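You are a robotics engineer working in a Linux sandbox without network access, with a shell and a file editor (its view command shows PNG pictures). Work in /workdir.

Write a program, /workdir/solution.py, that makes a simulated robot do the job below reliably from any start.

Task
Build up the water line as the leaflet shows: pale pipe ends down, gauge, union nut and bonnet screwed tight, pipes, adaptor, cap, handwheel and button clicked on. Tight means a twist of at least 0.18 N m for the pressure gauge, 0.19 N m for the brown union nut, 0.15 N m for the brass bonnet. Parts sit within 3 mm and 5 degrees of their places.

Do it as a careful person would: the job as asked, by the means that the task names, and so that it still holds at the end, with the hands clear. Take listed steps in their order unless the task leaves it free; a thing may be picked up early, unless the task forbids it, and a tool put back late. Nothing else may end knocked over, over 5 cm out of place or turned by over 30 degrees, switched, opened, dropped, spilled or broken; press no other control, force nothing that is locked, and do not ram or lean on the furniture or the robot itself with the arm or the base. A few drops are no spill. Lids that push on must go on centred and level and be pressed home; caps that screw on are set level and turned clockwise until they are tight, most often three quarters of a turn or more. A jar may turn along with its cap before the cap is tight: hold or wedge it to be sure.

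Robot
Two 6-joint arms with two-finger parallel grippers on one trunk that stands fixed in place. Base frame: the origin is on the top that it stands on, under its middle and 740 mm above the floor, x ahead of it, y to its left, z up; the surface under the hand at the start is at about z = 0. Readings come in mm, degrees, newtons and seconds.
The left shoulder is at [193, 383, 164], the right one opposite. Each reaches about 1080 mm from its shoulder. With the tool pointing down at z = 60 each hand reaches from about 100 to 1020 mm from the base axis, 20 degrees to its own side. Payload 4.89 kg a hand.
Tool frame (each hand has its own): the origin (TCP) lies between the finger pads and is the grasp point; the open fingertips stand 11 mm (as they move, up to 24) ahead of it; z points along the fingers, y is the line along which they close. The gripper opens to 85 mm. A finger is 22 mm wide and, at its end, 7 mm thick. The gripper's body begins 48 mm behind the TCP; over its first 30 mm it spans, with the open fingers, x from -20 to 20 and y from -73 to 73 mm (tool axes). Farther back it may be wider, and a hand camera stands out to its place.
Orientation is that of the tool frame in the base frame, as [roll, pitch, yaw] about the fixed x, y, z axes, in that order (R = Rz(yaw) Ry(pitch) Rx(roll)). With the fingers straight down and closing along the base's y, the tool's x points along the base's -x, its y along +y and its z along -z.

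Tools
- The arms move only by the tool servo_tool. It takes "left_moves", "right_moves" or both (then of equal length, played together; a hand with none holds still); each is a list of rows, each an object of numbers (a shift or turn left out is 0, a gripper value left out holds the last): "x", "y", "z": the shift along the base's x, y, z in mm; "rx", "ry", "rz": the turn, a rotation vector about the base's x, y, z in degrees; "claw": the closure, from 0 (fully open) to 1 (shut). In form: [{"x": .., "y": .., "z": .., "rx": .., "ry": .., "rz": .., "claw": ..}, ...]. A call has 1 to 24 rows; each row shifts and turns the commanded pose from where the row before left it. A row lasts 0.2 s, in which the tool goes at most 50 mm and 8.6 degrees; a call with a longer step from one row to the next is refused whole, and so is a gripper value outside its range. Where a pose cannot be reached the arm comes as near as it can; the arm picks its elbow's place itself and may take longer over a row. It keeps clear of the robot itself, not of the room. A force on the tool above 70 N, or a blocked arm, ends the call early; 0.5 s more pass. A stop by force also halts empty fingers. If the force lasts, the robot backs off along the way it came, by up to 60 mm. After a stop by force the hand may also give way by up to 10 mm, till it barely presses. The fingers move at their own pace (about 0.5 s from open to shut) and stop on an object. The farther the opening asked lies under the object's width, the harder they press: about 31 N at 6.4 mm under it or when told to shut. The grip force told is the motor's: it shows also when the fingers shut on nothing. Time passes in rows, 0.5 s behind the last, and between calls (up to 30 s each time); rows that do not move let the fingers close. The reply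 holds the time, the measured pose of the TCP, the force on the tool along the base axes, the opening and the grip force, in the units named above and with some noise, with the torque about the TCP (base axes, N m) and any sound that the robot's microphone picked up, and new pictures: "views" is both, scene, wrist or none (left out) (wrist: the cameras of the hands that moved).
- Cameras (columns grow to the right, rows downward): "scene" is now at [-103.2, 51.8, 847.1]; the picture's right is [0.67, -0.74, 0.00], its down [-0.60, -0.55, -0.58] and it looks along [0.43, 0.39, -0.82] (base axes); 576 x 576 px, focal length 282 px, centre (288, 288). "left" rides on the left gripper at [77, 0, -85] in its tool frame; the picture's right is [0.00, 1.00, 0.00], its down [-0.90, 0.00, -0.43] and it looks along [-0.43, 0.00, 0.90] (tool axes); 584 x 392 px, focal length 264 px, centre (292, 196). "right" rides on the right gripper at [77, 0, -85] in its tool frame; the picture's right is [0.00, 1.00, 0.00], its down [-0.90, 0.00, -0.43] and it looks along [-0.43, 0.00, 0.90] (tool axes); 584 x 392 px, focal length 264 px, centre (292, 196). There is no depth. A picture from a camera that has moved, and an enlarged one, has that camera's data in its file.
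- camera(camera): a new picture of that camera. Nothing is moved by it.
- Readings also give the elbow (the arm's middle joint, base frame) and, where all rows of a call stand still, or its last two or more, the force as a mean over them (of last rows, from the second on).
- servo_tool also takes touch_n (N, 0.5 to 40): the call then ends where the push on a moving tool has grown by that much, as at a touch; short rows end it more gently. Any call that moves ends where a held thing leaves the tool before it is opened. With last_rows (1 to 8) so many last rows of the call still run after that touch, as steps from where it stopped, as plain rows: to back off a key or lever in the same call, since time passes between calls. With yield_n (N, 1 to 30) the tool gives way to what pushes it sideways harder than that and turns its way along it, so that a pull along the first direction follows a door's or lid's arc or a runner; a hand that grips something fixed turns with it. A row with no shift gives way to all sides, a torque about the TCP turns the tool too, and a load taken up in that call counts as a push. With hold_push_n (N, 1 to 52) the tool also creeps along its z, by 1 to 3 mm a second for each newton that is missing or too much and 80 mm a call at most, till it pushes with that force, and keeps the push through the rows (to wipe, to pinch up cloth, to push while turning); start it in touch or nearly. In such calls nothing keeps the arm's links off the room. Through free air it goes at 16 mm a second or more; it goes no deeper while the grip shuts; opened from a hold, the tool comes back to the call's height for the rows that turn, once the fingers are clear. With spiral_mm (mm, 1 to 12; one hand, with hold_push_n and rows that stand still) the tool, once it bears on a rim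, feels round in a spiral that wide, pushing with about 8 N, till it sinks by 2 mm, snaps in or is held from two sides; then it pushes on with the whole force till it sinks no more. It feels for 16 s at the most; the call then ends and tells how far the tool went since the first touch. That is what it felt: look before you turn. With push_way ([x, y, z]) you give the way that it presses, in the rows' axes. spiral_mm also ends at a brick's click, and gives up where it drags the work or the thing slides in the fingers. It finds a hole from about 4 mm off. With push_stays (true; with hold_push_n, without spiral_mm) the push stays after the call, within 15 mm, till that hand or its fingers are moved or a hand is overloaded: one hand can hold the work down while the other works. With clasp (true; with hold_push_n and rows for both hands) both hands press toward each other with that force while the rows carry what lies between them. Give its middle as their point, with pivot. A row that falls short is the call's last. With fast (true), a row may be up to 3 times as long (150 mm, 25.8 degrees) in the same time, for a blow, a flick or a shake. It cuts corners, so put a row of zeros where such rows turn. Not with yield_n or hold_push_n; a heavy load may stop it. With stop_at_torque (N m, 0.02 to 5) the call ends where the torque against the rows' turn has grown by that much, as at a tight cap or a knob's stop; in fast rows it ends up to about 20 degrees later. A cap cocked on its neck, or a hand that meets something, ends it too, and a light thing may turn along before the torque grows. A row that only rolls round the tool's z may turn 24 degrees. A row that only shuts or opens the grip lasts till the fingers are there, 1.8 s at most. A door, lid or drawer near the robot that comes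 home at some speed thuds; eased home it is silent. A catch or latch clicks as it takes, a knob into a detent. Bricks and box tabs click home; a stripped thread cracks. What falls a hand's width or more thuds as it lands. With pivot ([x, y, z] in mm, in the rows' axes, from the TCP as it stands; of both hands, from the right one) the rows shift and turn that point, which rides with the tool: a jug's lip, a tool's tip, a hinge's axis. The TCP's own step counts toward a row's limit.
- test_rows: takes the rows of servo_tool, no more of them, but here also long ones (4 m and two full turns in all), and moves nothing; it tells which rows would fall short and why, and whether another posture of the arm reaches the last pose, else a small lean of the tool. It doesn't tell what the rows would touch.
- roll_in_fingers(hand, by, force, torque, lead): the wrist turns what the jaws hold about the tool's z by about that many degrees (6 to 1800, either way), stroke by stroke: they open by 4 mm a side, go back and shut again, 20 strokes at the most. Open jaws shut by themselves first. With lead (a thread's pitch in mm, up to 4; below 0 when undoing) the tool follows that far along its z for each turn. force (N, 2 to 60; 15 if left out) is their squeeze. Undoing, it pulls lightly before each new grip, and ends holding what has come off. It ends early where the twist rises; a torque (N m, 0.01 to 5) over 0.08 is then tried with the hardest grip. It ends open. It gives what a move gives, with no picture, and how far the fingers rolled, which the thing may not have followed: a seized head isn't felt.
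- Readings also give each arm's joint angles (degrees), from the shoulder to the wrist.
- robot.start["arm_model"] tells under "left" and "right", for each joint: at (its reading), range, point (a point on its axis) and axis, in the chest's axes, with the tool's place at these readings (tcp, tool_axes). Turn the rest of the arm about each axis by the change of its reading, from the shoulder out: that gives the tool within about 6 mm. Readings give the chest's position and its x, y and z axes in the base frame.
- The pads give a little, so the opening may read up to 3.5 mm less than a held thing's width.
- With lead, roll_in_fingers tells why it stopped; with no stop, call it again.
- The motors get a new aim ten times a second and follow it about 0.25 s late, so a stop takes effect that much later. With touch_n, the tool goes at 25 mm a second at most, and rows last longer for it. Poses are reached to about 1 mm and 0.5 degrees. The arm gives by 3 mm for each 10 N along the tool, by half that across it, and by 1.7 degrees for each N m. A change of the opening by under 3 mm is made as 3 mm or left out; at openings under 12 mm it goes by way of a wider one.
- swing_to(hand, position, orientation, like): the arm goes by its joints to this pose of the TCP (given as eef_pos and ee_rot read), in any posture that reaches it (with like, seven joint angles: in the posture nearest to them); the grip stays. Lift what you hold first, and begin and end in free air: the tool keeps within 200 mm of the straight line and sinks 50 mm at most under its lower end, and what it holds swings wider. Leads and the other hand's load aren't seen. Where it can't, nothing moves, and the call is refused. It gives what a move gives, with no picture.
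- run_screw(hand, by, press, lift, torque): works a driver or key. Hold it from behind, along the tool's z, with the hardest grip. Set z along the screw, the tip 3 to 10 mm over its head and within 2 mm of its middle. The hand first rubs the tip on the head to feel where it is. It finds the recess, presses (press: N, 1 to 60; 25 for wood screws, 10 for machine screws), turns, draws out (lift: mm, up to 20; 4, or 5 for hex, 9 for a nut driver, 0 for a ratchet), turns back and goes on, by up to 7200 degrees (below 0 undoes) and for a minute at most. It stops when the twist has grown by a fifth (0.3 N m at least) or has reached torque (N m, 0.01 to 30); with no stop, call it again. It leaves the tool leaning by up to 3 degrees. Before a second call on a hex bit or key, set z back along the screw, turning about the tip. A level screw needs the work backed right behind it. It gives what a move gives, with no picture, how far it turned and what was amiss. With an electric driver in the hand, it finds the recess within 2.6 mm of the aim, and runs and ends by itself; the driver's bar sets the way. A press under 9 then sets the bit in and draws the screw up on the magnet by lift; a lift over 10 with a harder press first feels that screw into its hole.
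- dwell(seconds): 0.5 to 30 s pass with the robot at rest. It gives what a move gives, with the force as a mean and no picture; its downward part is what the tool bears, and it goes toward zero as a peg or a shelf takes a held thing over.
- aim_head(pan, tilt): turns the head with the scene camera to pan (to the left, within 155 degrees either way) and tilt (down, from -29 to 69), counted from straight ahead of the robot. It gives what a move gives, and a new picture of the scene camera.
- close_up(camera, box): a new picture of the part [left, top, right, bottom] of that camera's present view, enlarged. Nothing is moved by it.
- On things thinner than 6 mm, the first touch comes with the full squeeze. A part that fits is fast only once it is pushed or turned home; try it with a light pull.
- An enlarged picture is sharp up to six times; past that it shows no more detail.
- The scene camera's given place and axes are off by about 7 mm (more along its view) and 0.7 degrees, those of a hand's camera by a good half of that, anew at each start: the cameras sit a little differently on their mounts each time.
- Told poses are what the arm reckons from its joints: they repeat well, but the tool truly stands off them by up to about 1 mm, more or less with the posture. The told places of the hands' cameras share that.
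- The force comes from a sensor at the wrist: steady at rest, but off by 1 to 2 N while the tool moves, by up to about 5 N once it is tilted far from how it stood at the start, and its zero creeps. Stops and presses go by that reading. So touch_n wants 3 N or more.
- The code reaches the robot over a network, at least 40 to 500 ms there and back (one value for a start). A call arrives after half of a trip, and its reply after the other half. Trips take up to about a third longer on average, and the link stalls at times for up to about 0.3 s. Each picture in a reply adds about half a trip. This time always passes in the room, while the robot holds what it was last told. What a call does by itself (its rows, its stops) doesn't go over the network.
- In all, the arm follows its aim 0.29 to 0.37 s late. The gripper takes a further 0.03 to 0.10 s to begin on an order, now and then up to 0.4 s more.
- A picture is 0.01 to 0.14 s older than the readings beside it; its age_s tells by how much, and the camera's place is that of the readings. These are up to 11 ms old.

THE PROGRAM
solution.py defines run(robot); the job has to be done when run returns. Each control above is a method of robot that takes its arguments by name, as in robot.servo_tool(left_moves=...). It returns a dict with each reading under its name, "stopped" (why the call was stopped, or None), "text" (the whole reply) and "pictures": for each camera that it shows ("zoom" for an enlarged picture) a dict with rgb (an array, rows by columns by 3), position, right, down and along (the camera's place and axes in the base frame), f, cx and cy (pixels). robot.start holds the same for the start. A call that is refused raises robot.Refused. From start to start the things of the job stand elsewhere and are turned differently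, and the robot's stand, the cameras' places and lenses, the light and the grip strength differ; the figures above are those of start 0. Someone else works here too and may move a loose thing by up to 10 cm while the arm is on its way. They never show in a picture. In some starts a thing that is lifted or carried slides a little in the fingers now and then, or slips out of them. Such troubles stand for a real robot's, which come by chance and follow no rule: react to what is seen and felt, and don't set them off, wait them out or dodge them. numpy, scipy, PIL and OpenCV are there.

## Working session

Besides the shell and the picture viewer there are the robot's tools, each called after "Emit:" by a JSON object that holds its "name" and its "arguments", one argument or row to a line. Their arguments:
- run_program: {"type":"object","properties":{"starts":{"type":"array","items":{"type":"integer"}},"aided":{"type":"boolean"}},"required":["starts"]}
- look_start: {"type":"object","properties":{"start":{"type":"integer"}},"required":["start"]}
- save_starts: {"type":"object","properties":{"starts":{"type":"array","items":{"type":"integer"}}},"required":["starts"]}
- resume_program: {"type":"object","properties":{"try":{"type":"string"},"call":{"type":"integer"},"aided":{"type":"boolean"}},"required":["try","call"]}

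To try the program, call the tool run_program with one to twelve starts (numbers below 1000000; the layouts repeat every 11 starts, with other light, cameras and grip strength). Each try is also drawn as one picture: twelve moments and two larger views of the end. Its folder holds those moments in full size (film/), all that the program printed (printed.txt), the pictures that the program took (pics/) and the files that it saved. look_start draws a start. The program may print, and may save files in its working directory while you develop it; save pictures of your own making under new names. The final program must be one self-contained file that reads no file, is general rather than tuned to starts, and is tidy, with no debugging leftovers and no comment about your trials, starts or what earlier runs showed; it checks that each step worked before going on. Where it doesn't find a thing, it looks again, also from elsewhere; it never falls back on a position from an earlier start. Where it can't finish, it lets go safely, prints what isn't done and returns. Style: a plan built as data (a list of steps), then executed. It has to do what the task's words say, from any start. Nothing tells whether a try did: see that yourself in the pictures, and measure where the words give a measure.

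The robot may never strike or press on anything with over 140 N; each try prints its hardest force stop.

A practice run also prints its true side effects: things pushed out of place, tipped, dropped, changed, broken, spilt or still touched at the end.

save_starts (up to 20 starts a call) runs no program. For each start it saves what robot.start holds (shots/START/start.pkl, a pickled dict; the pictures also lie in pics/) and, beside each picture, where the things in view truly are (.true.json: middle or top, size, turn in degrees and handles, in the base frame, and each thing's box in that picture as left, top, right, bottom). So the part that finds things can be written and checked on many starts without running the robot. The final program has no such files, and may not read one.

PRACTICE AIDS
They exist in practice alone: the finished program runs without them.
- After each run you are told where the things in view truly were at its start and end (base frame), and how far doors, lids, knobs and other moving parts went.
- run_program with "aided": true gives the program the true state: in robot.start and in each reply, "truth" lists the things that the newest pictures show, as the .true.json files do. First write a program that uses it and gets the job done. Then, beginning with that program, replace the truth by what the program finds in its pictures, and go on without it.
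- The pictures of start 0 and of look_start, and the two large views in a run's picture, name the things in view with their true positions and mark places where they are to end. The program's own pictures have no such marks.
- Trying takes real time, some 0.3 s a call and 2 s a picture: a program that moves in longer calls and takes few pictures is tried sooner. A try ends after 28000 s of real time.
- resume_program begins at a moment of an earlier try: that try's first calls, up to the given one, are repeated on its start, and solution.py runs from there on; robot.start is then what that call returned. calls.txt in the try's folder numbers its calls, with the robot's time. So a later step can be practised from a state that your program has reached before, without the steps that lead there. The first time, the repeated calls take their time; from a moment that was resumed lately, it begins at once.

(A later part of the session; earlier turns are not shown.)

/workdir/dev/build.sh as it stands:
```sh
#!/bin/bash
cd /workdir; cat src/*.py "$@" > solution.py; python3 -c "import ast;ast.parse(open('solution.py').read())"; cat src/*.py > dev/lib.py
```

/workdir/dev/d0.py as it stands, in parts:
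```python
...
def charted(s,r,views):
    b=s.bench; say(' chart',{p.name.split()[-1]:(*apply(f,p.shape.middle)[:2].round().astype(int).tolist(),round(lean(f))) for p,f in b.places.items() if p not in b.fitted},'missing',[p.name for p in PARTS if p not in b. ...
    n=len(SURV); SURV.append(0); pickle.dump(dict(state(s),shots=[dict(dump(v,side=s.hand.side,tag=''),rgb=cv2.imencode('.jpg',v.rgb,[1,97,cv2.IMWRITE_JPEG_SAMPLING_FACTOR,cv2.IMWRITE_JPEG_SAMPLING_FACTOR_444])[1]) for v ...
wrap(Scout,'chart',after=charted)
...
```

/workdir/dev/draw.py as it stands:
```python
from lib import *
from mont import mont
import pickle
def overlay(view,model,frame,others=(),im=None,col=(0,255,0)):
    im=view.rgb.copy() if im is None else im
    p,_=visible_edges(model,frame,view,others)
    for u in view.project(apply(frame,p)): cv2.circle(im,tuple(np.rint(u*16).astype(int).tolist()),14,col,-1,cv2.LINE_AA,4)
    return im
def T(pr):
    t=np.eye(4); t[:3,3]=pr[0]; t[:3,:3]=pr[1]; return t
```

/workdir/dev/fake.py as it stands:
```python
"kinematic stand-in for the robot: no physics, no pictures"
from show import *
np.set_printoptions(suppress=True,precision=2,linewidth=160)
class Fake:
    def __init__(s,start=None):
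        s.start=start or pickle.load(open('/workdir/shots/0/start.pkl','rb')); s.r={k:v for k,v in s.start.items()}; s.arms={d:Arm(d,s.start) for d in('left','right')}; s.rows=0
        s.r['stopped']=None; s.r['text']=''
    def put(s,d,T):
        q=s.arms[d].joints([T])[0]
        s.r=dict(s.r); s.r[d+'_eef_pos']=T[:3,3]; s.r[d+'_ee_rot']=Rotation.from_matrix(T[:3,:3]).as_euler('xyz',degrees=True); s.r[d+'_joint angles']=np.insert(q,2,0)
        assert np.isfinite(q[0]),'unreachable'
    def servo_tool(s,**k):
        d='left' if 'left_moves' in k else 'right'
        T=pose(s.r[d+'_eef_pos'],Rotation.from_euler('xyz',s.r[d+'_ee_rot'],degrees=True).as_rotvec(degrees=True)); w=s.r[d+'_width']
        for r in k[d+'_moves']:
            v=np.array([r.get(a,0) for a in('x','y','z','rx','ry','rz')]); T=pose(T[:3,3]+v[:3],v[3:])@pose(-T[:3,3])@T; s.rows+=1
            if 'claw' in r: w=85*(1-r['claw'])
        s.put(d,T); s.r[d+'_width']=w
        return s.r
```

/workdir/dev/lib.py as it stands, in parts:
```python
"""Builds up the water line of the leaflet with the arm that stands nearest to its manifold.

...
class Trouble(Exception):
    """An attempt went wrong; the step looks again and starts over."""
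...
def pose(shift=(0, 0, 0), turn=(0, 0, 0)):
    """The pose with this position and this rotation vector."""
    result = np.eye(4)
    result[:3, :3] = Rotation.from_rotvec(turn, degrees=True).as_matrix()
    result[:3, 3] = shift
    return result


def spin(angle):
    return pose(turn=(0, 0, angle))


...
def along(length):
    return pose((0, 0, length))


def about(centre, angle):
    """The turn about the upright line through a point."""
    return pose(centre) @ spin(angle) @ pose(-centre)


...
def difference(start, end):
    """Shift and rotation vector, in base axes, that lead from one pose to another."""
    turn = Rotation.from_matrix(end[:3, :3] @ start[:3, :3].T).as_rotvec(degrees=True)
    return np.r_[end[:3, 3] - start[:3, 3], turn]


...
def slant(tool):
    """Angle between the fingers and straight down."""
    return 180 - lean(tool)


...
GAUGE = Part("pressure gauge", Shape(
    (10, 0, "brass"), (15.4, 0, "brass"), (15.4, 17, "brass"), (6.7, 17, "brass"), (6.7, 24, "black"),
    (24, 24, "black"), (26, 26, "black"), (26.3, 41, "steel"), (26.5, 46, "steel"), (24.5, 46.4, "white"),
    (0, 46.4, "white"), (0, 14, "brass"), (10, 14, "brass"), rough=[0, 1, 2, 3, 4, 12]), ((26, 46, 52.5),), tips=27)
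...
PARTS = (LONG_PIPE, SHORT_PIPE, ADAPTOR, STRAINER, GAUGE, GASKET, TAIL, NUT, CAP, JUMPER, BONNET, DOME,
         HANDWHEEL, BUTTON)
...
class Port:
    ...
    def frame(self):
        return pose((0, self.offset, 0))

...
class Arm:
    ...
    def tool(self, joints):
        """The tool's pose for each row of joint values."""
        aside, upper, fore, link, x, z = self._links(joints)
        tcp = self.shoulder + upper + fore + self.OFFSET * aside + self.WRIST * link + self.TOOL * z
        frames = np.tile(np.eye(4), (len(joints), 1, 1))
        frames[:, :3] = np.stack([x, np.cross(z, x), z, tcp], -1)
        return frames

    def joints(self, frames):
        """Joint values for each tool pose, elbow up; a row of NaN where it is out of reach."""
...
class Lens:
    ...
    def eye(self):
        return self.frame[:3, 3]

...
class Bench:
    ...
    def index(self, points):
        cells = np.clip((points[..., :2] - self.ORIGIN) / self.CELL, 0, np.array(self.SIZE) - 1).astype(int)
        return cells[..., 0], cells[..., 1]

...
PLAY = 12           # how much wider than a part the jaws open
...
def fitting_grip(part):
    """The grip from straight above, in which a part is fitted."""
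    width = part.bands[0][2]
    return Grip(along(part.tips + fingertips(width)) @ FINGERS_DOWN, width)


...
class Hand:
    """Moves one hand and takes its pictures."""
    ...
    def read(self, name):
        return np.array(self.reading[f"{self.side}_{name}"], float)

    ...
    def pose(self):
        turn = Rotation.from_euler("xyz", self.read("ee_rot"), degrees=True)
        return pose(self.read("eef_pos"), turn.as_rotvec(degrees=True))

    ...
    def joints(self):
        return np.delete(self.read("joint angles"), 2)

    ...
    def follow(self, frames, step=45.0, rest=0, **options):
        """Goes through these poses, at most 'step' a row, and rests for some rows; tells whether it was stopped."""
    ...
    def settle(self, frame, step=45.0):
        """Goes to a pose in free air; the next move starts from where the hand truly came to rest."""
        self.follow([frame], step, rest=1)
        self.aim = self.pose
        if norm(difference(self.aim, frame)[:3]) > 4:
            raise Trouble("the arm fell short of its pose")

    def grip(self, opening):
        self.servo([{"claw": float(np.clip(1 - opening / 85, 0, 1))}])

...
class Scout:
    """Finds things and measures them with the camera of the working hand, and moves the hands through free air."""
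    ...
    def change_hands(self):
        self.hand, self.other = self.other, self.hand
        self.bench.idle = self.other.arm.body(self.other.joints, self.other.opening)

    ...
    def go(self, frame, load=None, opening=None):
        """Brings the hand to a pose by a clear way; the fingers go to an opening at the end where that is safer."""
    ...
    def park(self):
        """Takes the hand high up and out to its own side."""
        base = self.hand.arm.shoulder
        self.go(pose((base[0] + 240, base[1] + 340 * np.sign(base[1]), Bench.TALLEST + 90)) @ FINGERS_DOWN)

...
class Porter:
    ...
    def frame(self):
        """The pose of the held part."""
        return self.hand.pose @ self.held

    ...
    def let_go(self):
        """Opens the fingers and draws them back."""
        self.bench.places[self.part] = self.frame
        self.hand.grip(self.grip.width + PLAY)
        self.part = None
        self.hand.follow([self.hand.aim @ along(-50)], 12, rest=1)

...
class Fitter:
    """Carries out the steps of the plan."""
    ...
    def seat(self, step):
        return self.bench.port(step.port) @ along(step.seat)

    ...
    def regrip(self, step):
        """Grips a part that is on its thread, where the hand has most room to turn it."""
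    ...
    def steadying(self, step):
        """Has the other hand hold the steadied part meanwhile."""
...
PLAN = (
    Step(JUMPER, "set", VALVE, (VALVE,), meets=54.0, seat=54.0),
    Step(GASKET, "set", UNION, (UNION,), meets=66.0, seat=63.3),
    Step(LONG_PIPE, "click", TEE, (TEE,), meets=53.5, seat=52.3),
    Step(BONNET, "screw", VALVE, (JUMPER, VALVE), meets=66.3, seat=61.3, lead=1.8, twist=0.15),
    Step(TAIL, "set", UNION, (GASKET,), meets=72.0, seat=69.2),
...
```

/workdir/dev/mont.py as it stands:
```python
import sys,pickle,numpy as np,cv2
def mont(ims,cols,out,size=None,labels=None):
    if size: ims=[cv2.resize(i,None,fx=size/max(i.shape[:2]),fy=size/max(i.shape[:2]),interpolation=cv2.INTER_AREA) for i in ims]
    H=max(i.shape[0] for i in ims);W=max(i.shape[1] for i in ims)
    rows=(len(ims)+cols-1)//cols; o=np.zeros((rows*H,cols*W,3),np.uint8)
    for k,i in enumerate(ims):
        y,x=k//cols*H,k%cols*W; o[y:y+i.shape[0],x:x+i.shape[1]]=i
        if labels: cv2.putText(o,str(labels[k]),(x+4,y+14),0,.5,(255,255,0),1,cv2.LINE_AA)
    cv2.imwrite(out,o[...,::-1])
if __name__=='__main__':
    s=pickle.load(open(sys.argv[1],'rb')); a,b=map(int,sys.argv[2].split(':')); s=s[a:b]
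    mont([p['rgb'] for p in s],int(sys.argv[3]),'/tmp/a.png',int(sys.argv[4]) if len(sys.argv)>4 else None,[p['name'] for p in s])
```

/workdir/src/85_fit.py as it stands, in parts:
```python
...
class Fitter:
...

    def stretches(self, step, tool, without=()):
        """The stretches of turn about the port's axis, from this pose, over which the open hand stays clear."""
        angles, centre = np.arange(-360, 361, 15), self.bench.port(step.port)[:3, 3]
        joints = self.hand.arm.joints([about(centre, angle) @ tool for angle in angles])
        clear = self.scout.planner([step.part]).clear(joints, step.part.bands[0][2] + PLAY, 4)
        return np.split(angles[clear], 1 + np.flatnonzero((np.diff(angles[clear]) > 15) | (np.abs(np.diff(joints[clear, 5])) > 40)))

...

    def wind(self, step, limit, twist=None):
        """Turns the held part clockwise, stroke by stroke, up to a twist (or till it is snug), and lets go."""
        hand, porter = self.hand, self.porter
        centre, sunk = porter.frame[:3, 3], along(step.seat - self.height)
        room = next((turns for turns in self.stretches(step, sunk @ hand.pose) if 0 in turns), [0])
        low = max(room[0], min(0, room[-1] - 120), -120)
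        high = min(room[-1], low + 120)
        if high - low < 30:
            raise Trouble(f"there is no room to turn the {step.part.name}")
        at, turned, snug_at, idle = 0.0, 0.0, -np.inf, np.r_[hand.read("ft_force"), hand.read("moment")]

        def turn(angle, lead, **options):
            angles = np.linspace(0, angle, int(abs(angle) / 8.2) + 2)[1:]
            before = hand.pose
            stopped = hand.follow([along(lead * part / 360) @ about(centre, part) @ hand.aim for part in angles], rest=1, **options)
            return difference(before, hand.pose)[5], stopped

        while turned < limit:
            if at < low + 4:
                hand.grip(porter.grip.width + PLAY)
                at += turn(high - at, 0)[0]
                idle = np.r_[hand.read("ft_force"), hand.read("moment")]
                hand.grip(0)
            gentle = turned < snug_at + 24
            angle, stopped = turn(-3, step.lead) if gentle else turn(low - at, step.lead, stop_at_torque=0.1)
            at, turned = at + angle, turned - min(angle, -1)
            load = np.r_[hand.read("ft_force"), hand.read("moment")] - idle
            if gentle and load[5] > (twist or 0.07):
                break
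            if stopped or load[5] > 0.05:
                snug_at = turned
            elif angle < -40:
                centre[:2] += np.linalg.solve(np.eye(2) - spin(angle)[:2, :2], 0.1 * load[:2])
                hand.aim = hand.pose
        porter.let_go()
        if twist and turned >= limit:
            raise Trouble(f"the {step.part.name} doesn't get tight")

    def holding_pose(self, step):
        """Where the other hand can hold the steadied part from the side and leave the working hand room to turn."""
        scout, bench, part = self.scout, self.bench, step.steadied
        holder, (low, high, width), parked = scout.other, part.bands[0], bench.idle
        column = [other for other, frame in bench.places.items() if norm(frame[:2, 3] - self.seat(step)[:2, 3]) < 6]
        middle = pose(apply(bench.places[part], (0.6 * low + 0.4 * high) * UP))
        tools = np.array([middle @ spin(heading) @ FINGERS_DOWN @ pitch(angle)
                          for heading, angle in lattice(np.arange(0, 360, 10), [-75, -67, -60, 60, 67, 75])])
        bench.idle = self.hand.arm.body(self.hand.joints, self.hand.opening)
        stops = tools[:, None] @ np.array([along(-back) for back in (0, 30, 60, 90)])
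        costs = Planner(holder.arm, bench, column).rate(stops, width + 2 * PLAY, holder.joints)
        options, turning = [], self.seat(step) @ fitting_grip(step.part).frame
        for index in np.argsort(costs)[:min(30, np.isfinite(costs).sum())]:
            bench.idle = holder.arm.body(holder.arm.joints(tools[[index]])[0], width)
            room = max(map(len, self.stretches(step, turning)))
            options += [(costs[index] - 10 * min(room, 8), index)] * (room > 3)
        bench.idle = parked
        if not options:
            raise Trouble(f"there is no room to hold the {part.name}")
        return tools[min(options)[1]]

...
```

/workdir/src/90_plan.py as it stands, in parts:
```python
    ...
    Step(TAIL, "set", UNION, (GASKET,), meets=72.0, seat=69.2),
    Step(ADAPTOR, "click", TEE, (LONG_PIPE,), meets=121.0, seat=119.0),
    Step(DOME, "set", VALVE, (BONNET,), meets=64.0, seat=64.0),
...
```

```bash
cd /workdir; awk '$1>=205 && $1<=280' runs/031_start5/moves.txt | cut -c1-230;  awk '$1>=99 && $1<=108' runs/031_start8/moves.txt | cut -c1-230
```

```text
205 414.6 l 6 [21.6, 37.2, 25.5, 0.0, 0.0, 0.0]   -> [329.0, 131.1, 53.3] P  F [-0.2, 1.3, 2.6] M 0.11 w 43.2 0.1  
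206 415.8 l 1 [0, 0, 0, 0, 0, 0] 43.0  -> [328.9, 131.0, 53.3] P  F [-0.6, 1.4, 2.6] M 0.17 w 43.2 0.0  
207 420.2 l 18 [-28.4, -49.6, 57.3, 26.6, -53.1, -57.2]   -> [301.1, 80.2, 110.6] P  F [-0.2, 0.1, -0.1] M -0.05 w 43.2 0.0  
209 421.8 l 2 [-0.2, 0.8, -10.2, 0.1, -0.2, -0.0]   -> [300.4, 81.9, 100.4] P  F [-0.3, 0.1, 0.4] M -0.01 w 43.2 0.0  
210 425.6 l 15 [0.5, -0.9, -65.0, 0.1, -0.2, -0.0]  {'touch_n': 7} -> [301.1, 80.1, 35.7] P  F [-0.3, 0.4, 0.5] M 0.01 w 43.2 0.0  
211 427.0 l 1 [0, 0, 0, 0, 0, 0] 0.0  -> [301.3, 80.3, 35.8] P  F [-0.7, 0.4, 0.5] M -0.02 w 30.9 40.8  
212 428.5 l 3 [0.0, 0.0, 10.0, 0.0, 0.0, 0.0]   -> [301.1, 80.7, 45.4] P [ -38.8 -342.7    9.6] F [-0.5, 0.3, -1.2] M -0.05 w 30.9 41.0  
213 430.4 l 6 [0.0, 0.0, 50.0, 0.0, 0.0, 0.0]   -> [300.8, 80.6, 95.8] P [ -39.1 -342.8   60. ] F [-0.1, 0.5, -1.0] M -0.05 w 30.9 40.6  
214 433.9 l 13 [39.9, 248.2, 83.0, 0.0, -0.0, 44.9]   -> [340.8, 328.5, 178.5] P [ -0.1 -95.3 142.7] F [0.0, -0.4, -0.5] M -0.03 w 30.9 40.5  
218 438.5 l 12 [-0.5, 0.5, -53.7, -0.0, -0.3, -0.1]  {'touch_n': 5} -> [340.9, 328.4, 124.9] P [  1.  -96.6  89.1] F [-0.2, 0.2, -0.3] M -0.02 w 30.9 41.5  
219 444.3 l 24 [-0.5, 1.4, -21.5, 0.3, 0.4, 0.0]  {'touch_n': 4} -> [340.6, 329.9, 103.1] P [  0.6 -94.8  67.3] F [1.3, 0.0, -0.3] M 0.0 w 30.9 40.9 STOP 
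220 445.5 l 1 [0, 0, 0, 0, 0, 0] 43.0  -> [340.6, 329.9, 103.1] P [  0.6 -94.8  67.3] F [-0.1, 0.1, 0.3] M -0.01 w 43.2 0.1  
221 449.5 l 16 [-0.8, -0.9, 0.0, -0.0, -0.0, 120.0]   -> [339.7, 329.4, 102.8] P [  0.5 -94.5  67. ] F [-0.5, 0.4, 0.3] M -0.05 w 43.2 0.0  
222 451.2 l 1 [0, 0, 0, 0, 0, 0] 0.0  -> [339.7, 329.8, 103.1] P [  0.6 -94.   67.3] F [1.3, 5.7, 0.1] M -0.05 w 30.9 40.6  
223 458.0 l 16 [0.8, 0.9, -0.6, 0.0, 0.0, -120.0]  {'stop_at_torque': 0.1} -> [340.7, 330.3, 102.6] P [  0.7 -94.4  66.8] F [4.4, 1.5, 0.3] M 0.0 w 30.9 40.8  
224 459.6 l 1 [0, 0, 0, 0, 0, 0] 43.0  -> [340.7, 330.3, 102.6] P [  0.7 -94.4  66.8] F [-0.3, 0.1, 0.1] M -0.03 w 43.2 0.0  
225 463.6 l 16 [-1.0, -1.8, 0.0, 0.0, 0.0, 120.1]   -> [338.9, 327.9, 102.7] P [ -0.2 -96.   66.9] F [-0.3, 0.4, 0.3] M -0.04 w 43.2 0.1  
226 464.8 l 1 [0, 0, 0, 0, 0, 0] 0.0  -> [339.4, 330.1, 103.1] P [  0.3 -93.6  67.3] F [0.9, 6.5, 0.8] M -0.03 w 30.9 40.7  
227 469.9 l 16 [1.0, 1.8, -0.6, -0.0, -0.0, -120.2]  {'stop_at_torque': 0.1} -> [341.1, 330.2, 102.8] P [  1.1 -94.5  67. ] F [3.6, 1.2, 0.2] M -0.01 w 30.9 40.6  
228 471.5 l 1 [0, 0, 0, 0, 0, 0] 43.0  -> [341.1, 330.2, 102.8] P [  1.1 -94.5  67. ] F [-0.3, 0.2, 0.2] M -0.04 w 43.2 0.0  
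229 475.5 l 16 [-1.2, -1.6, 0.0, 0.0, 0.0, 119.9]   -> [339.0, 328.5, 102.7] P [ -0.  -95.5  66.9] F [0.0, 0.4, 0.4] M -0.03 w 43.2 0.0  
230 477.2 l 1 [0, 0, 0, 0, 0, 0] 0.0  -> [339.5, 330.0, 103.5] P [  0.5 -93.8  67.7] F [0.5, 5.4, 1.2] M -0.02 w 30.9 40.8  
231 481.2 l 16 [1.2, 1.6, -0.6, 0.0, -0.0, -119.7]  {'stop_at_torque': 0.1} -> [340.9, 330.2, 102.9] P [  0.9 -94.6  67.1] F [3.3, 2.0, 0.3] M 0.01 w 30.9 41.3  
232 482.8 l 1 [0, 0, 0, 0, 0, 0] 43.0  -> [340.9, 330.2, 102.9] P [  0.8 -94.6  67.1] F [-0.8, 0.4, 0.2] M -0.02 w 43.2 0.1  
233 486.8 l 16 [-0.6, -2.0, 0.0, -0.0, 0.0, 119.9]   -> [339.3, 328.0, 103.1] P [  0.2 -95.9  67.3] F [-0.3, 0.5, 0.0] M -0.02 w 43.2 0.0  
234 488.5 l 1 [0, 0, 0, 0, 0, 0] 0.0  -> [339.9, 329.7, 103.4] P [  0.7 -94.   67.6] F [-0.3, 7.4, -0.2] M -0.04 w 30.9 40.7  
235 492.5 l 16 [0.6, 2.0, -0.6, -0.0, 0.0, -120.2]  {'stop_at_torque': 0.1} -> [340.6, 329.8, 102.9] P [  0.6 -94.9  67.1] F [3.0, 1.8, 0.0] M 0.0 w 30.9 40.1  
236 493.7 l 1 [0, 0, 0, 0, 0, 0] 43.0  -> [339.8, 329.7, 102.7] P [ -0.5 -95.1  66.9] F [-0.3, 0.1, -0.3] M -0.03 w 43.2 0.0  
237 497.7 l 16 [0.5, -1.9, 0.0, 0.0, -0.0, 119.8]   -> [340.2, 328.5, 103.0] P [  1.  -95.6  67.2] F [-0.6, 0.2, 0.1] M -0.05 w 43.2 0.1  
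238 499.4 l 1 [0, 0, 0, 0, 0, 0] 0.0  -> [340.5, 329.7, 103.3] P [  1.3 -94.1  67.5] F [0.2, 5.0, 0.9] M -0.03 w 30.9 41.0  
239 504.6 l 16 [-0.5, 1.9, -0.6, -0.0, -0.0, -119.8]  {'stop_at_torque': 0.1} -> [340.0, 329.6, 102.6] P [ -0.1 -95.2  66.8] F [2.2, -2.3, 0.3] M -0.02 w 30.9 40.5  
240 505.8 l 1 [0, 0, 0, 0, 0, 0] 43.0  -> [339.8, 330.4, 102.6] P [ -0.3 -94.4  66.8] F [-0.4, 0.3, 0.1] M -0.02 w 43.2 0.1  
241 509.8 l 16 [1.5, -2.4, 0.0, -0.0, 0.0, 120.0]   -> [341.2, 327.8, 102.8] P [  2.1 -96.1  67. ] F [-0.4, 0.4, 0.4] M -0.03 w 43.2 0.0  
242 511.1 l 1 [0, 0, 0, 0, 0, 0] 0.0  -> [341.6, 329.3, 103.1] P [  2.5 -94.4  67.3] F [0.7, 5.4, -0.1] M -0.08 w 30.9 41.0  
243 515.5 l 16 [-1.5, 2.5, -0.6, 0.0, 0.0, -120.3]  {'stop_at_torque': 0.1} -> [339.5, 328.7, 102.5] P [ -0.7 -96.1  66.7] F [-1.3, -3.6, 0.4] M 0.01 w 30.9 40.7  
244 517.0 l 1 [0, 0, 0, 0, 0, 0] 43.0  -> [339.4, 328.7, 102.5] P [ -0.7 -96.2  66.7] F [-0.3, 0.3, 0.2] M -0.03 w 43.2 0.1  
245 521.0 l 16 [2.6, -1.7, 0.0, 0.0, 0.0, 120.0]   -> [341.8, 328.7, 102.6] P [  2.6 -95.4  66.8] F [-0.4, 0.3, 0.4] M -0.01 w 43.2 0.0  
246 522.2 l 1 [0, 0, 0, 0, 0, 0] 0.0  -> [342.2, 329.3, 103.0] P [  2.9 -94.6  67.2] F [-0.3, 3.1, 0.7] M -0.04 w 30.9 41.0  
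247 526.2 l 16 [-2.6, 1.7, -0.6, 0.0, -0.0, -120.0]  {'stop_at_torque': 0.1} -> [339.1, 328.5, 102.3] P [ -1.1 -96.4  66.5] F [-3.2, -6.5, 0.4] M -0.02 w 30.9 41.2  
248 527.8 l 1 [0, 0, 0, 0, 0, 0] 43.0  -> [339.1, 328.4, 102.3] P [ -1.2 -96.4  66.5] F [-0.3, 0.3, 0.2] M -0.03 w 43.2 0.0  
249 531.8 l 16 [2.7, -1.8, 0.0, -0.0, -0.0, 120.2]   -> [342.7, 328.7, 103.0] P [  3.6 -95.2  67.2] F [-0.4, 0.3, 0.5] M -0.03 w 43.2 0.1  
250 532.9 l 1 [0, 0, 0, 0, 0, 0] 0.0  -> [342.8, 329.2, 103.2] P [  3.7 -94.7  67.4] F [0.2, 2.8, 0.9] M -0.03 w 30.9 40.8  
251 536.9 l 16 [-2.7, 1.8, -0.6, 0.0, 0.0, -120.4]  {'stop_at_torque': 0.1} -> [338.7, 328.1, 102.8] P [ -1.6 -96.9  67. ] F [-3.7, -8.1, 1.8] M -0.03 w 30.9 41.2  
252 538.6 l 1 [0, 0, 0, 0, 0, 0] 43.0  -> [338.7, 328.0, 102.7] P [ -1.6 -97.   66.9] F [-0.1, 0.0, 0.1] M -0.05 w 42.9 0.1  
253 542.6 l 16 [2.7, -1.7, 0.0, 0.0, 0.0, 119.9]   -> [342.8, 328.2, 103.0] P [  3.6 -95.9  67.2] F [-0.3, 0.5, -0.1] M -0.04 w 42.9 0.1  
254 543.8 l 1 [0, 0, 0, 0, 0, 0] 0.0  -> [343.4, 329.1, 103.3] P [  4.3 -94.9  67.5] F [2.7, 2.0, 0.0] M -0.05 w 30.9 41.0  
255 547.4 l 16 [-2.7, 1.7, -0.6, 0.0, -0.0, -119.7]  {'stop_at_torque': 0.1} -> [339.7, 328.0, 102.9] P [ -0.3 -96.9  67.1] F [2.1, 4.0, 0.2] M -0.12 w 30.9 40.5 STOP ['stopped in row 15 (left hand): the torque grew by the amount 
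256 548.5 l 2 [-0.0, 0.0, -0.0, 0.0, -0.0, -3.0]   -> [339.3, 327.5, 102.9] P [ -0.7 -97.2  67.1] F [0.5, 3.2, 0.1] M 0.04 w 30.3 40.9  
257 549.7 l 2 [0.0, 0.0, -0.0, 0.0, -0.0, -3.0]   -> [339.5, 327.6, 102.7] P [ -0.7 -97.3  66.9] F [-0.8, 0.4, 0.4] M 0.02 w 30.3 40.6  
258 550.9 l 2 [0.0, 0.0, -0.0, -0.0, -0.0, -3.0]   -> [339.3, 327.7, 102.8] P [ -1.  -97.1  67. ] F [-1.0, 0.8, 0.4] M -0.07 w 29.7 40.6  
259 552.1 l 2 [0.0, 0.0, -0.0, 0.0, -0.0, -3.0]   -> [339.2, 327.7, 102.8] P [ -1.1 -97.1  67. ] F [-1.0, 0.6, 0.4] M -0.12 w 29.1 40.9  
260 553.2 l 2 [0.0, 0.0, -0.0, -0.0, 0.0, -3.0]   -> [338.6, 327.5, 102.8] P [ -1.9 -97.3  67. ] F [-0.6, 0.5, 0.4] M -0.01 w 26.7 40.6  
261 554.4 l 1 [0, 0, 0, 0, 0, 0] 43.0  -> [339.2, 327.0, 102.7] P [ -1.3 -97.8  66.9] F [-0.4, 0.6, 0.4] M -0.05 w 43.2 0.0  
262 558.4 l 16 [1.0, -1.0, 0.0, -0.0, -0.0, 117.7]   -> [340.0, 326.5, 102.6] P [  0.9 -97.6  66.8] F [-0.3, 0.6, 0.1] M -0.03 w 43.2 0.0  
263 559.6 l 1 [0, 0, 0, 0, 0, 0] 0.0  -> [341.3, 329.4, 103.1] P [  2.4 -94.4  67.3] F [2.9, 11.2, 1.2] M -0.02 w 26.7 41.0  
264 560.8 l 2 [-0.0, -0.0, -0.0, 0.0, -0.0, -3.0]   -> [341.3, 329.3, 103.1] P [  2.4 -94.5  67.3] F [3.2, 9.9, 0.1] M 0.0 w 26.7 41.2  
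265 561.9 l 2 [-0.0, -0.0, -0.0, -0.0, -0.0, -3.0]   -> [341.3, 329.3, 103.1] P [  2.4 -94.6  67.3] F [2.8, 9.5, 0.0] M 0.03 w 26.7 41.0  
266 563.1 l 2 [-0.0, -0.0, -0.0, 0.0, 0.0, -3.0]   -> [341.2, 329.3, 103.1] P [  2.3 -94.6  67.3] F [2.8, 9.4, 0.3] M 0.06 w 26.7 41.4  
267 564.3 l 2 [-0.0, -0.0, -0.0, 0.0, -0.0, -3.0]   -> [341.3, 329.2, 103.0] P [  2.4 -94.7  67.2] F [2.6, 9.4, 0.0] M 0.1 w 26.7 41.3  
268 565.4 l 2 [-0.0, -0.0, -0.0, 0.0, 0.0, -3.0]   -> [341.2, 329.1, 103.0] P [  2.3 -94.8  67.2] F [2.9, 9.8, 0.4] M 0.15 w 26.7 40.8  
269 566.6 l 2 [-0.0, 0.0, -0.0, 0.0, 0.0, -3.0]   -> [341.2, 329.1, 103.0] P [  2.3 -94.9  67.2] F [2.7, 9.2, 0.2] M 0.17 w 26.7 40.6  
270 567.8 l 2 [-0.0, 0.0, -0.0, 0.0, 0.0, -3.0]   -> [341.2, 329.0, 103.0] P [  2.3 -95.   67.2] F [2.9, 9.4, 0.4] M 0.19 w 26.7 40.7  
271 569.0 l 2 [-0.0, 0.0, -0.0, -0.0, 0.0, -3.0]   -> [341.1, 329.0, 103.0] P [  2.2 -95.1  67.2] F [2.5, 9.5, 0.3] M 0.23 w 26.7 40.4  
272 570.1 l 2 [-0.0, 0.0, -0.0, 0.0, 0.0, -3.0]   -> [341.1, 329.0, 103.0] P [  2.2 -95.1  67.2] F [2.9, 9.5, 0.2] M 0.23 w 26.7 41.0  
273 571.3 l 2 [-0.0, 0.0, -0.0, -0.0, -0.0, -3.0]   -> [341.1, 328.9, 103.0] P [  2.2 -95.3  67.2] F [3.2, 9.4, 0.3] M 0.38 w 26.7 40.4  
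274 572.9 l 1 [0, 0, 0, 0, 0, 0] 43.0  -> [341.1, 329.0, 102.9] P [  2.2 -95.2  67.1] F [0.1, 0.4, 0.7] M -0.02 w 43.2 0.1  
275 574.9 l 6 [0.2, 0.2, 50.0, 0.0, 0.0, 0.0]   -> [340.1, 326.1, 152.8] P  F [-0.2, 0.7, 0.0] M -0.04 w 43.2 0.1  
276 580.5 l 24 [-14.5, 5.6, 22.5, 5.4, -5.1, -133.6]   -> [325.6, 331.7, 175.3] P  F [-0.2, -0.1, 0.0] M -0.05 w 43.2 0.1  
277 581.5 l 1 [0.0, 0.0, 0.0, 0.0, 0.0, 0.0]   -> [325.7, 331.7, 175.4] P  F [-0.3, 0.0, -0.2] M -0.05 w 43.2 0.1  
279 586.0 l 17 [10.2, -57.6, -18.7, 37.4, -19.1, 83.6]   -> [336.1, 274.2, 156.7] P  F [0.0, 0.5, -1.3] M -0.01 w 43.2 0.1  
100 193.8 r 9 [-65.3, -211.2, -36.6, 4.2, 15.9, -30.4]   -> [303.0, -488.6, 94.5] P  F [-0.9, -0.8, -1.4] M -0.09 w 13.6 0.0  
101 195.2 r 1 [0, 0, 0, 0, 0, 0] 18.0  -> [303.1, -488.6, 94.5] P  F [-1.1, -0.8, -1.2] M -0.1 w 17.6 0.0  
103 197.2 r 2 [-5.0, 3.9, -8.2, 0.1, -0.0, 0.2]   -> [297.7, -484.6, 86.6] P  F [-1.3, -0.7, -0.7] M -0.09 w 17.6 0.0  
104 201.2 r 15 [-33.9, 19.7, -51.9, 0.1, -0.1, 0.2]  {'touch_n': 7} -> [264.1, -465.0, 34.6] P  F [-1.2, -0.7, -0.8] M -0.09 w 17.6 0.0  
105 202.6 r 1 [0, 0, 0, 0, 0, 0] 0.0  -> [264.1, -464.9, 34.7] P  F [-1.2, -1.0, -0.6] M -0.1 w 0.0 19.2  
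106 203.7 r 1 [0.0, 0.0, 0.0, 0.0, 0.0, 0.0]   -> [264.1, -464.9, 34.7] P  F [-1.5, -0.7, -1.0] M -0.1 w 0.0 18.8  
107 205.2 r 1 [0, 0, 0, 0, 0, 0] 6.0  -> [264.1, -464.9, 34.6] P  F [-0.9, -0.8, -0.9] M -0.07 w 6.0 0.1  
108 207.5 r 7 [31.5, -18.3, 47.7, 0.0, 0.0, 0.0]   -> [295.0, -483.8, 82.0] P  F [-1.3, -0.5, -1.8] M -0.1 w 6.0 0.0  
```

```bash
cd /workdir; python3 - <<'E'
import re
p='src/85_fit.py'; s=open(p).read()
a=s.index("    def wind(self"); b=s.index("    def holding_pose")
s=s[:a]+'''    def wind(self, step, limit, twist=None):
        """Turns the held part clockwise, stroke by stroke, up to a twist (or till it is snug), and lets go."""
        hand, porter = self.hand, self.porter
        centre, start, travel = porter.frame[:3, 3], hand.pose, max(0, self.height - step.seat)
        room = next((turns for turns in self.stretches(step, along(-travel) @ start) if 0 in turns), [0])
        low = max(room[0], min(0, room[-1] - 120), -120)
        high = min(room[-1], low + 120)
        if high - low < 30:
            raise Trouble(f"there is no room to turn the {step.part.name}")
        at, turned, snug_at, idle = 0.0, 0.0, -np.inf, hand.read("moment")[2]
        while turned < limit:
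            if at < low + 4:
                hand.grip(porter.grip.width + PLAY)
                hand.aim = hand.pose
                height = start[2, 3] - min(travel, step.lead * turned / 360)
                hand.follow([pose((*centre[:2], height)) @ spin(high) @ pose(-start[:3, 3]) @ start], rest=1)
                at, idle = high, hand.read("moment")[2]
                hand.grip(0)
            gentle, before = turned < snug_at + 24, hand.pose
            angles = np.array([-3]) if gentle else np.linspace(0, low - at, int((at - low) / 8.2) + 2)[1:]
            stopped = hand.follow([along(step.lead * angle / 360) @ about(centre, angle) @ hand.aim for angle in angles],
                                  rest=1, **({} if gentle else {"stop_at_torque": 0.1}))
            change, load = difference(before, hand.pose), hand.read("moment")[2] - idle
            at, turned = at + change[5], turned - min(change[5], -1)
            if gentle and load > (twist or 0.07):
                break
            if stopped or load > 0.05:
                snug_at = turned
            elif change[5] < -40:
                centre[:2] = before[:2, 3] + np.linalg.solve(np.eye(2) - spin(change[5])[:2, :2], change[:2])
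        porter.let_go()
        if twist and turned >= limit:
            raise Trouble(f"the {step.part.name} doesn't get tight")

'''+s[b:]
s=s.replace("def stretches(self, step, tool, without=()):","def stretches(self, step, tool):")
open(p,'w').write(s)
p='src/90_plan.py'; s=open(p).read()
s=s.replace("meets=121.0, seat=119.0","meets=132.0, seat=119.0")
open(p,'w').write(s)
p='dev/d0.py'; s=open(p).read()
s=s.replace("'missing',[p.name for p in PARTS if p not in b.places])","'missing',[p.name for p in PARTS if p not in b.places])".replace("'missing'","'\\n   missing'"))
open(p,'w').write(s)
E
dev/build.sh dev/d0.py; sed -n 40,62p runs/031_start8/log.txt | cut -c1-200; tail -1 runs/031_start8/log.txt; awk '$1>=310 && $1<=400' runs/031_start8/moves.txt | tail -42 | cut -c1-200
```

```text
571   measure brass bonnet sup 0.74 d [ 1.2 -1.3  0. ] lean 0.0 | err [-1.  0.] foot 0.0 tilt 0
571   measure brass bonnet sup 0.27 d [-0.3  0.8  0. ] lean 90.0 | err [-8. 15.] foot 0.0 tilt 0
579   take True slant 0 w 26.8 23.6
585   in_hand brass bonnet sup 0.85 d [ 0.3 -0.5 -1.1] lean 0.1 | err [ 1. -0.] foot 143.0 tilt 0
585   receiver brass jumper sup 0.92 d [ 0.5 -1.1  0. ] lean 0.0 | err [ 1. -0.] foot 54.0 tilt 0
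585   receiver port sup 0.96 d [-0.1  0.2  0. ] lean 0.0
596   in at 68.3 (meets 66.3) snaps 0
755   on_line brass bonnet sup 0.81 d [-0.6 -0.1  0.9] lean 0.2 | err [-0. -0.] foot 61.0 tilt 0
755 STEP brown union tail call 359
760   measure brown union tail sup 0.95 d [-0.9  0.8  0. ] lean 0.0 | err [-0.  0.] foot 0.0 tilt 0
760   measure brown union tail sup 0.43 d [ 0.2 -2.9  0. ] lean 180.0 | err [-3. -3.] foot 0.0 tilt 0
760   measure brown union tail sup 0.48 d [-0.4 -0.2  0. ] lean 95.0 | err [-2.  0.] foot 0.0 tilt 0
769   take True slant 0 w 30.8 24.1
775   in_hand brown union tail sup 0.85 d [-0.4 -0.1  0.4] lean 0.2 | err [ 0. -0.] foot 134.0 tilt 0
775   receiver black union gasket sup 0.91 d [-0.6 -0.3  0. ] lean 0.0 | err [-1. -0.] foot 63.0 tilt 0
784   in at 68.9 (meets 72.0) snaps 0
794   on_line brown union tail sup 0.90 d [-0.8 -0.5 -0.7] lean 0.2 | err [0. 1.] foot 69.0 tilt 0
794 STEP blue adaptor call 377
802   measure blue adaptor sup 0.96 d [-1.4  0.3  0. ] lean 90.0 | err [ 0. -1.] foot 0.0 tilt 90
810   take True slant 30 w 34.0 23.9
821   in_hand blue adaptor sup 0.97 d [-1.1 -0.4  0.7] lean 0.2 | err [ 0. -1.] foot 40.0 tilt 0
835   measure blue adaptor sup 0.97 d [0.7 0.4 0. ] lean 0.0 | err [-0. -1.] foot 0.0 tilt 0
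835   measure blue adaptor sup 0.35 d [1.5 1.7 0. ] lean 180.0 | err [-2. -2.] foot 0.0 tilt 0
2125 cpu 287
349 735.3 r 2 [0.0, -0.0, -0.0, 0.0, 0.0, -3.0]   -> [338.1, -368.4, 103.1] P [ -1.7 -93.1  68.2] F [-2.9, -1.9, 1.6] M 0.14 w 26.8 23.9  
350 736.7 r 2 [0.0, -0.0, -0.0, -0.0, 0.0, -3.0]   -> [338.1, -368.4, 103.1] P [ -1.6 -93.   68.2] F [-3.2, -1.7, 1.5] M 0.18 w 26.8 23.9  
351 738.1 r 2 [0.0, -0.0, -0.0, 0.0, -0.0, -3.0]   -> [338.2, -368.4, 103.1] P [ -1.5 -93.1  68.2] F [-3.2, -1.7, 2.1] M 0.21 w 26.8 23.5  
352 739.5 r 2 [0.0, -0.0, -0.0, 0.0, 0.0, -3.0]   -> [338.4, -368.2, 102.8] P [ -1.3 -92.9  67.9] F [-3.3, -2.4, 1.8] M 0.23 w 26.8 24.1  
353 740.9 r 2 [0.0, -0.0, -0.0, 0.0, 0.0, -3.0]   -> [338.4, -368.1, 102.8] P [ -1.3 -92.8  67.9] F [-3.6, -3.0, 1.2] M 0.3 w 26.8 24.1  
354 742.7 r 1 [0, 0, 0, 0, 0, 0] 43.0  -> [338.4, -368.2, 102.7] P [ -1.3 -92.9  67.8] F [-0.6, 0.1, 0.8] M 0.03 w 43.2 0.1  
355 744.9 r 6 [-0.4, 0.4, 50.0, 0.0, 0.0, 0.0]   -> [338.6, -367.4, 153.6] P  F [-0.3, -0.3, 0.5] M 0.0 w 43.2 0.0  
356 750.5 r 23 [-9.1, -4.9, 22.8, 5.7, -4.1, -126.0]   -> [330.0, -371.7, 176.4] P  F [0.0, 0.0, 0.9] M 0.0 w 43.2 0.0  
358 755.3 r 16 [14.0, -49.5, -19.4, 35.9, -19.5, 84.6]   -> [343.4, -421.9, 157.0] P  F [-1.5, -0.4, 0.3] M -0.07 w 43.2 0.0  
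360 760.4 r 14 [65.6, 196.4, -41.2, -42.1, 19.0, -66.9]   -> [408.9, -225.1, 115.6] P  F [-0.2, 0.1, 1.3] M 0.03 w 43.2 0.1  
362 762.6 r 2 [-2.3, 0.4, -9.8, -0.4, -0.1, -0.0]   -> [407.2, -225.1, 106.0] P  F [-0.9, 0.2, 0.2] M 0.01 w 43.2 0.0  
363 766.6 r 15 [-0.6, 0.4, -65.2, 0.0, 0.2, 0.0]  {'touch_n': 7} -> [406.6, -224.5, 39.6] P  F [-0.7, 0.0, 1.7] M 0.02 w 43.2 0.2  
364 768.6 r 1 [0, 0, 0, 0, 0, 0] 0.0  -> [406.9, -225.0, 39.7] P  F [-1.2, 0.1, 1.1] M 0.0 w 30.8 24.1  
365 770.2 r 3 [0.0, 0.0, 10.0, 0.0, 0.0, 0.0]   -> [406.9, -224.9, 49.4] P [66.8 50.3  9.7] F [-0.8, 0.0, -0.1] M -0.03 w 30.8 23.7  
366 772.4 r 6 [0.0, 0.0, 50.0, 0.0, 0.0, 0.0]   -> [406.9, -225.0, 100.0] P [66.8 50.2 60.3] F [-0.1, 0.4, 0.5] M 0.0 w 30.8 24.0  
367 774.9 r 7 [-66.7, -50.3, 74.2, -0.1, -0.0, 0.1]   -> [340.0, -275.1, 173.8] P [ -0.2   0.2 134.1] F [-1.2, 0.2, 0.8] M 0.0 w 30.8 24.5  
370 779.6 r 12 [-0.8, -0.1, -53.2, -0.1, 0.1, 0.1]  {'touch_n': 5} -> [339.4, -275.3, 121.1] P [-0.2 -0.4 81. ] F [-0.8, 0.3, 0.6] M 0.01 w 30.8 23.7  
371 784.0 r 18 [-0.2, 0.1, -14.0, -0.1, 0.1, 0.1]  {'touch_n': 4} -> [338.7, -275.7, 109.0] P [-0.9 -0.8 68.9] F [-0.2, -0.5, 1.2] M 0.01 w 30.8 24.1 STOP 
372 785.3 r 1 [0, 0, 0, 0, 0, 0] 43.5  -> [338.7, -275.7, 109.0] P [-0.9 -0.8 68.9] F [0.1, -0.1, 0.8] M 0.01 w 43.2 0.0  
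373 787.5 r 6 [0.2, 0.2, 50.0, 0.0, 0.0, 0.0]   -> [338.5, -275.6, 159.2] P  F [-0.5, 0.5, 0.6] M -0.01 w 43.2 0.0  
374 789.5 r 5 [-9.9, -3.2, 11.8, 1.0, -4.9, -15.5]   -> [329.0, -278.8, 170.5] P  F [-0.5, -0.2, 0.2] M 0.0 w 43.2 0.1  
376 794.5 r 17 [14.8, -47.4, -16.4, 37.6, -18.9, 83.7]   -> [343.9, -326.0, 154.5] P  F [-1.8, -0.6, 0.7] M -0.14 w 43.2 0.1  
378 800.8 r 15 [-198.8, 207.4, -55.6, -3.6, -2.9, 74.3]   -> [144.8, -118.8, 99.2] P  F [-1.0, -0.4, -0.3] M -0.01 w 43.2 0.1  
379 801.9 r 1 [0, 0, 0, 0, 0, 0] 46.0  -> [144.8, -118.8, 99.2] P  F [-0.6, -0.4, -0.1] M -0.01 w 46.4 0.1  
381 804.1 r 2 [-4.3, 2.3, -8.9, -0.2, 0.0, 0.7]   -> [140.3, -115.9, 89.8] P  F [-0.9, -0.4, -0.7] M -0.03 w 46.0 0.1  
382 807.8 r 14 [-31.2, 7.8, -55.8, -0.2, 0.0, 0.2]  {'touch_n': 7} -> [109.5, -108.7, 34.4] P  F [-0.6, -0.7, 0.3] M -0.04 w 46.0 0.0  
383 809.9 r 1 [0, 0, 0, 0, 0, 0] 0.0  -> [109.5, -108.7, 34.4] P  F [-0.9, -0.9, 0.4] M -0.06 w 34.0 23.9  
384 811.5 r 3 [0.0, 0.0, 10.0, 0.0, 0.0, 0.0]   -> [109.4, -108.8, 44.1] P [-259.1  175.1   26.7] F [-1.4, -0.7, -0.9] M -0.07 w 34.0 23.9  
385 813.6 r 6 [0.0, 0.0, 50.0, 0.0, 0.0, 0.0]   -> [109.1, -109.0, 93.9] P [-259.5  174.8   76.6] F [-0.7, -0.2, -1.2] M -0.04 w 34.0 24.2  
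386 819.5 r 24 [86.4, 68.9, -23.4, -121.8, 2.4, -85.6]   -> [195.8, -39.8, 70.6] P [-158.2  226.6   40.1] F [0.2, -0.6, -0.9] M -0.05 w 34.0 24.4  
387 820.9 r 2 [0.0, 0.0, 0.0, 0.0, 0.0, 0.0]   -> [195.8, -39.8, 70.7] P [-158.1  226.6   40.2] F [0.1, -0.5, -0.8] M -0.03 w 34.0 23.8  
389 823.1 r 2 [-0.2, -0.3, -13.9, -0.1, -0.1, -0.1]   -> [195.8, -40.0, 57.2] P [-158.2  226.5   25.4] F [1.2, -0.4, -0.9] M -0.12 w 34.0 24.2  
390 825.3 r 6 [-0.2, -0.1, -21.4, -0.1, -0.1, -0.1]  {'touch_n': 4} -> [196.0, -39.8, 35.2] P [-158.   226.6    3.4] F [0.7, -0.3, -0.1] M -0.08 w 34.0 24.0  
391 827.7 r 12 [0.0, 0.0, -10.0, 0.0, 0.0, 0.0]  {'touch_n': 3} -> [195.9, -40.0, 31.0] P [-158.1  226.4   -0.8] F [1.2, -0.8, 0.4] M -0.18 w 34.0 23.5 STOP 
392 829.5 r 1 [0, 0, 0, 0, 0, 0] 46.0  -> [195.9, -40.0, 30.9] P [-158.1  226.4   -0.9] F [1.4, -0.6, -0.5] M -0.15 w 46.0 0.0  
393 831.7 r 6 [37.7, 21.5, 24.8, 0.0, 0.0, 0.0]   -> [233.2, -18.7, 55.6] P  F [1.4, -1.0, -0.5] M -0.21 w 46.0 0.1  
394 835.2 r 12 [-52.6, -30.5, 53.7, 37.3, -47.3, 14.3]   -> [180.5, -49.4, 110.2] P  F [0.2, 0.0, 0.3] M -0.02 w 46.0 0.2  
396 837.3 r 2 [0.5, 0.8, -10.7, 0.1, 0.3, 0.1]   -> [181.1, -49.0, 98.6] P  F [-0.6, -0.2, 0.5] M 0.01 w 46.0 0.0  
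397 841.1 r 14 [-0.1, 0.4, -64.1, -0.2, -0.1, 0.1]  {'touch_n': 7} -> [181.4, -48.4, 35.4] P  F [-1.1, 0.6, 0.4] M 0.03 w 46.0 0.1  
398 843.1 r 1 [0, 0, 0, 0, 0, 0] 0.0  -> [181.3, -48.5, 35.5] P  F [-0.6, 0.8, 0.4] M 0.02 w 33.6 23.9  
399 844.7 r 3 [0.0, 0.0, 10.0, 0.0, 0.0, 0.0]   -> [181.3, -48.6, 44.7] P [-158.4  226.7    9.2] F [-0.8, 0.7, 0.2] M 0.0 w 33.6 24.6  
400 846.9 r 6 [0.0, 0.0, 50.0, 0.0, 0.0, 0.0]   -> [181.2, -48.5, 95.0] P [-158.5  226.8   59.5] F [-0.4, -0.1, -0.1] M -0.01 w 33.6 24.4  
```

```bash
cd /workdir; cat dev/show.py | head -40; cat > dev/st.py <<'E'
"restores a saved state on the kinematic fake robot"
from fake import *
class Refused(Exception): pass
Fake.Refused=Refused
BY={p.name:p for p in PARTS}
def restore(S):
    st=dict(S['start'],pictures=pickle.load(open('/workdir/shots/0/start.pkl','rb'))['pictures'])
    r=Fake(pickle.load(open('/workdir/shots/0/start.pkl','rb'))); s=Scout(r)
    for h in (s.hand,s.other): h.settle(along(350-h.pose[2,3])@h.pose); h.grip(14)
    for _ in range(2): s.change_hands(); s.park()
    if s.hand.side!=S['side']: s.change_hands()
    b=s.bench; b.manifold=S['manifold']; b.level=S['level']; b.others=S['others']; b.places={BY[n]:f for n,f in S['places'].items()}; b.fitted=[BY[n] for n in S['fitted']]
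    s.hand.mount=S['mount']; s.hand.tone=S['tone']; r.put(s.hand.side,s.hand.arm.tool([S['joints']])[0]); s.hand.reading=r.r; s.hand.aim=s.hand.pose
    return r,s
E
cat > dev/f2.py <<'E'
from st import *
import sys,time
for run_ in sys.argv[1:]:
    S=pickle.load(open(f'/workdir/runs/{run_}/states.pkl','rb'))[0]
    r,s=restore(S); f=Fitter(s); b=s.bench
    for step in PLAN:
        b.places[step.part]=f.seat(step)
        if step.part is GAUGE: break
        b.fitted.append(step.part)
    s.park(); t=time.time()
    Hand.holds=lambda h,w:True
    with f.steadying(step):
        T=s.other.pose; print(run_,'holder',T[:3,3].round(),'slant',slant(T).round(),'z',T[:3,2].round(2),s.other.joints.round(),[ (x[0],x[-1]) for x in f.stretches(step,f.seat(step)@fitting_grip(GAUGE).frame)],time.time()-t)
        Scout.measure=lambda s,p:None
        f.regrip(step); print(' main',s.hand.joints.round()); f.porter.let_go()
E
cd dev; python3 f2.py 031_start5 031_start8
```

```text
import sys,pickle
from lib import *
from mont import mont
from draw import overlay
N={p.name:p for p in PARTS}
def view(d):
    v=View.__new__(View); v.rgb=d['rgb']; v.told=d['told']; v.tool=d['tool']; v.opening=d['opening']; v.widened={}
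    Lens.__init__(v,d["frame"],d["focal"],d["centre"],np.array(d["rgb"].shape[1::-1]),d["tool"],d["opening"]); return v
if __name__=='__main__':
    S=pickle.load(open(sys.argv[1],'rb')); S=[d for d in S if any(k in d['tag']+':'+d.get('part','') for k in sys.argv[2].split(','))]
    ov=len(sys.argv)<5
    ims=[(overlay(view(d),N[d['part']].shape,d['fit']) if ov and 'fit' in d else d['rgb']) for d in S]
    if len(sys.argv)>3 and sys.argv[3]!='-': ims=[i[:,60:-60] for i in ims]
    mont(ims,int(sys.argv[3]) if len(sys.argv)>3 and sys.argv[3]!='-' else 3,'/tmp/a.png',labels=[d['tag']+' '+d.get('part','') for d in S])Traceback (most recent call last):
  File "/workdir/dev/f2.py", line 12, in <module>
    with f.steadying(step):
         ~~~~~~~~~~~^^^^^^
    return next(self.gen)
  File "/workdir/dev/lib.py", line 1854, in steadying
    tool = self.holding_pose(step)
  File "/workdir/dev/lib.py", line 1846, in holding_pose
    raise Trouble(f"there is no room to hold the {part.name}")
lib.Trouble: there is no room to hold the blue adaptor
```

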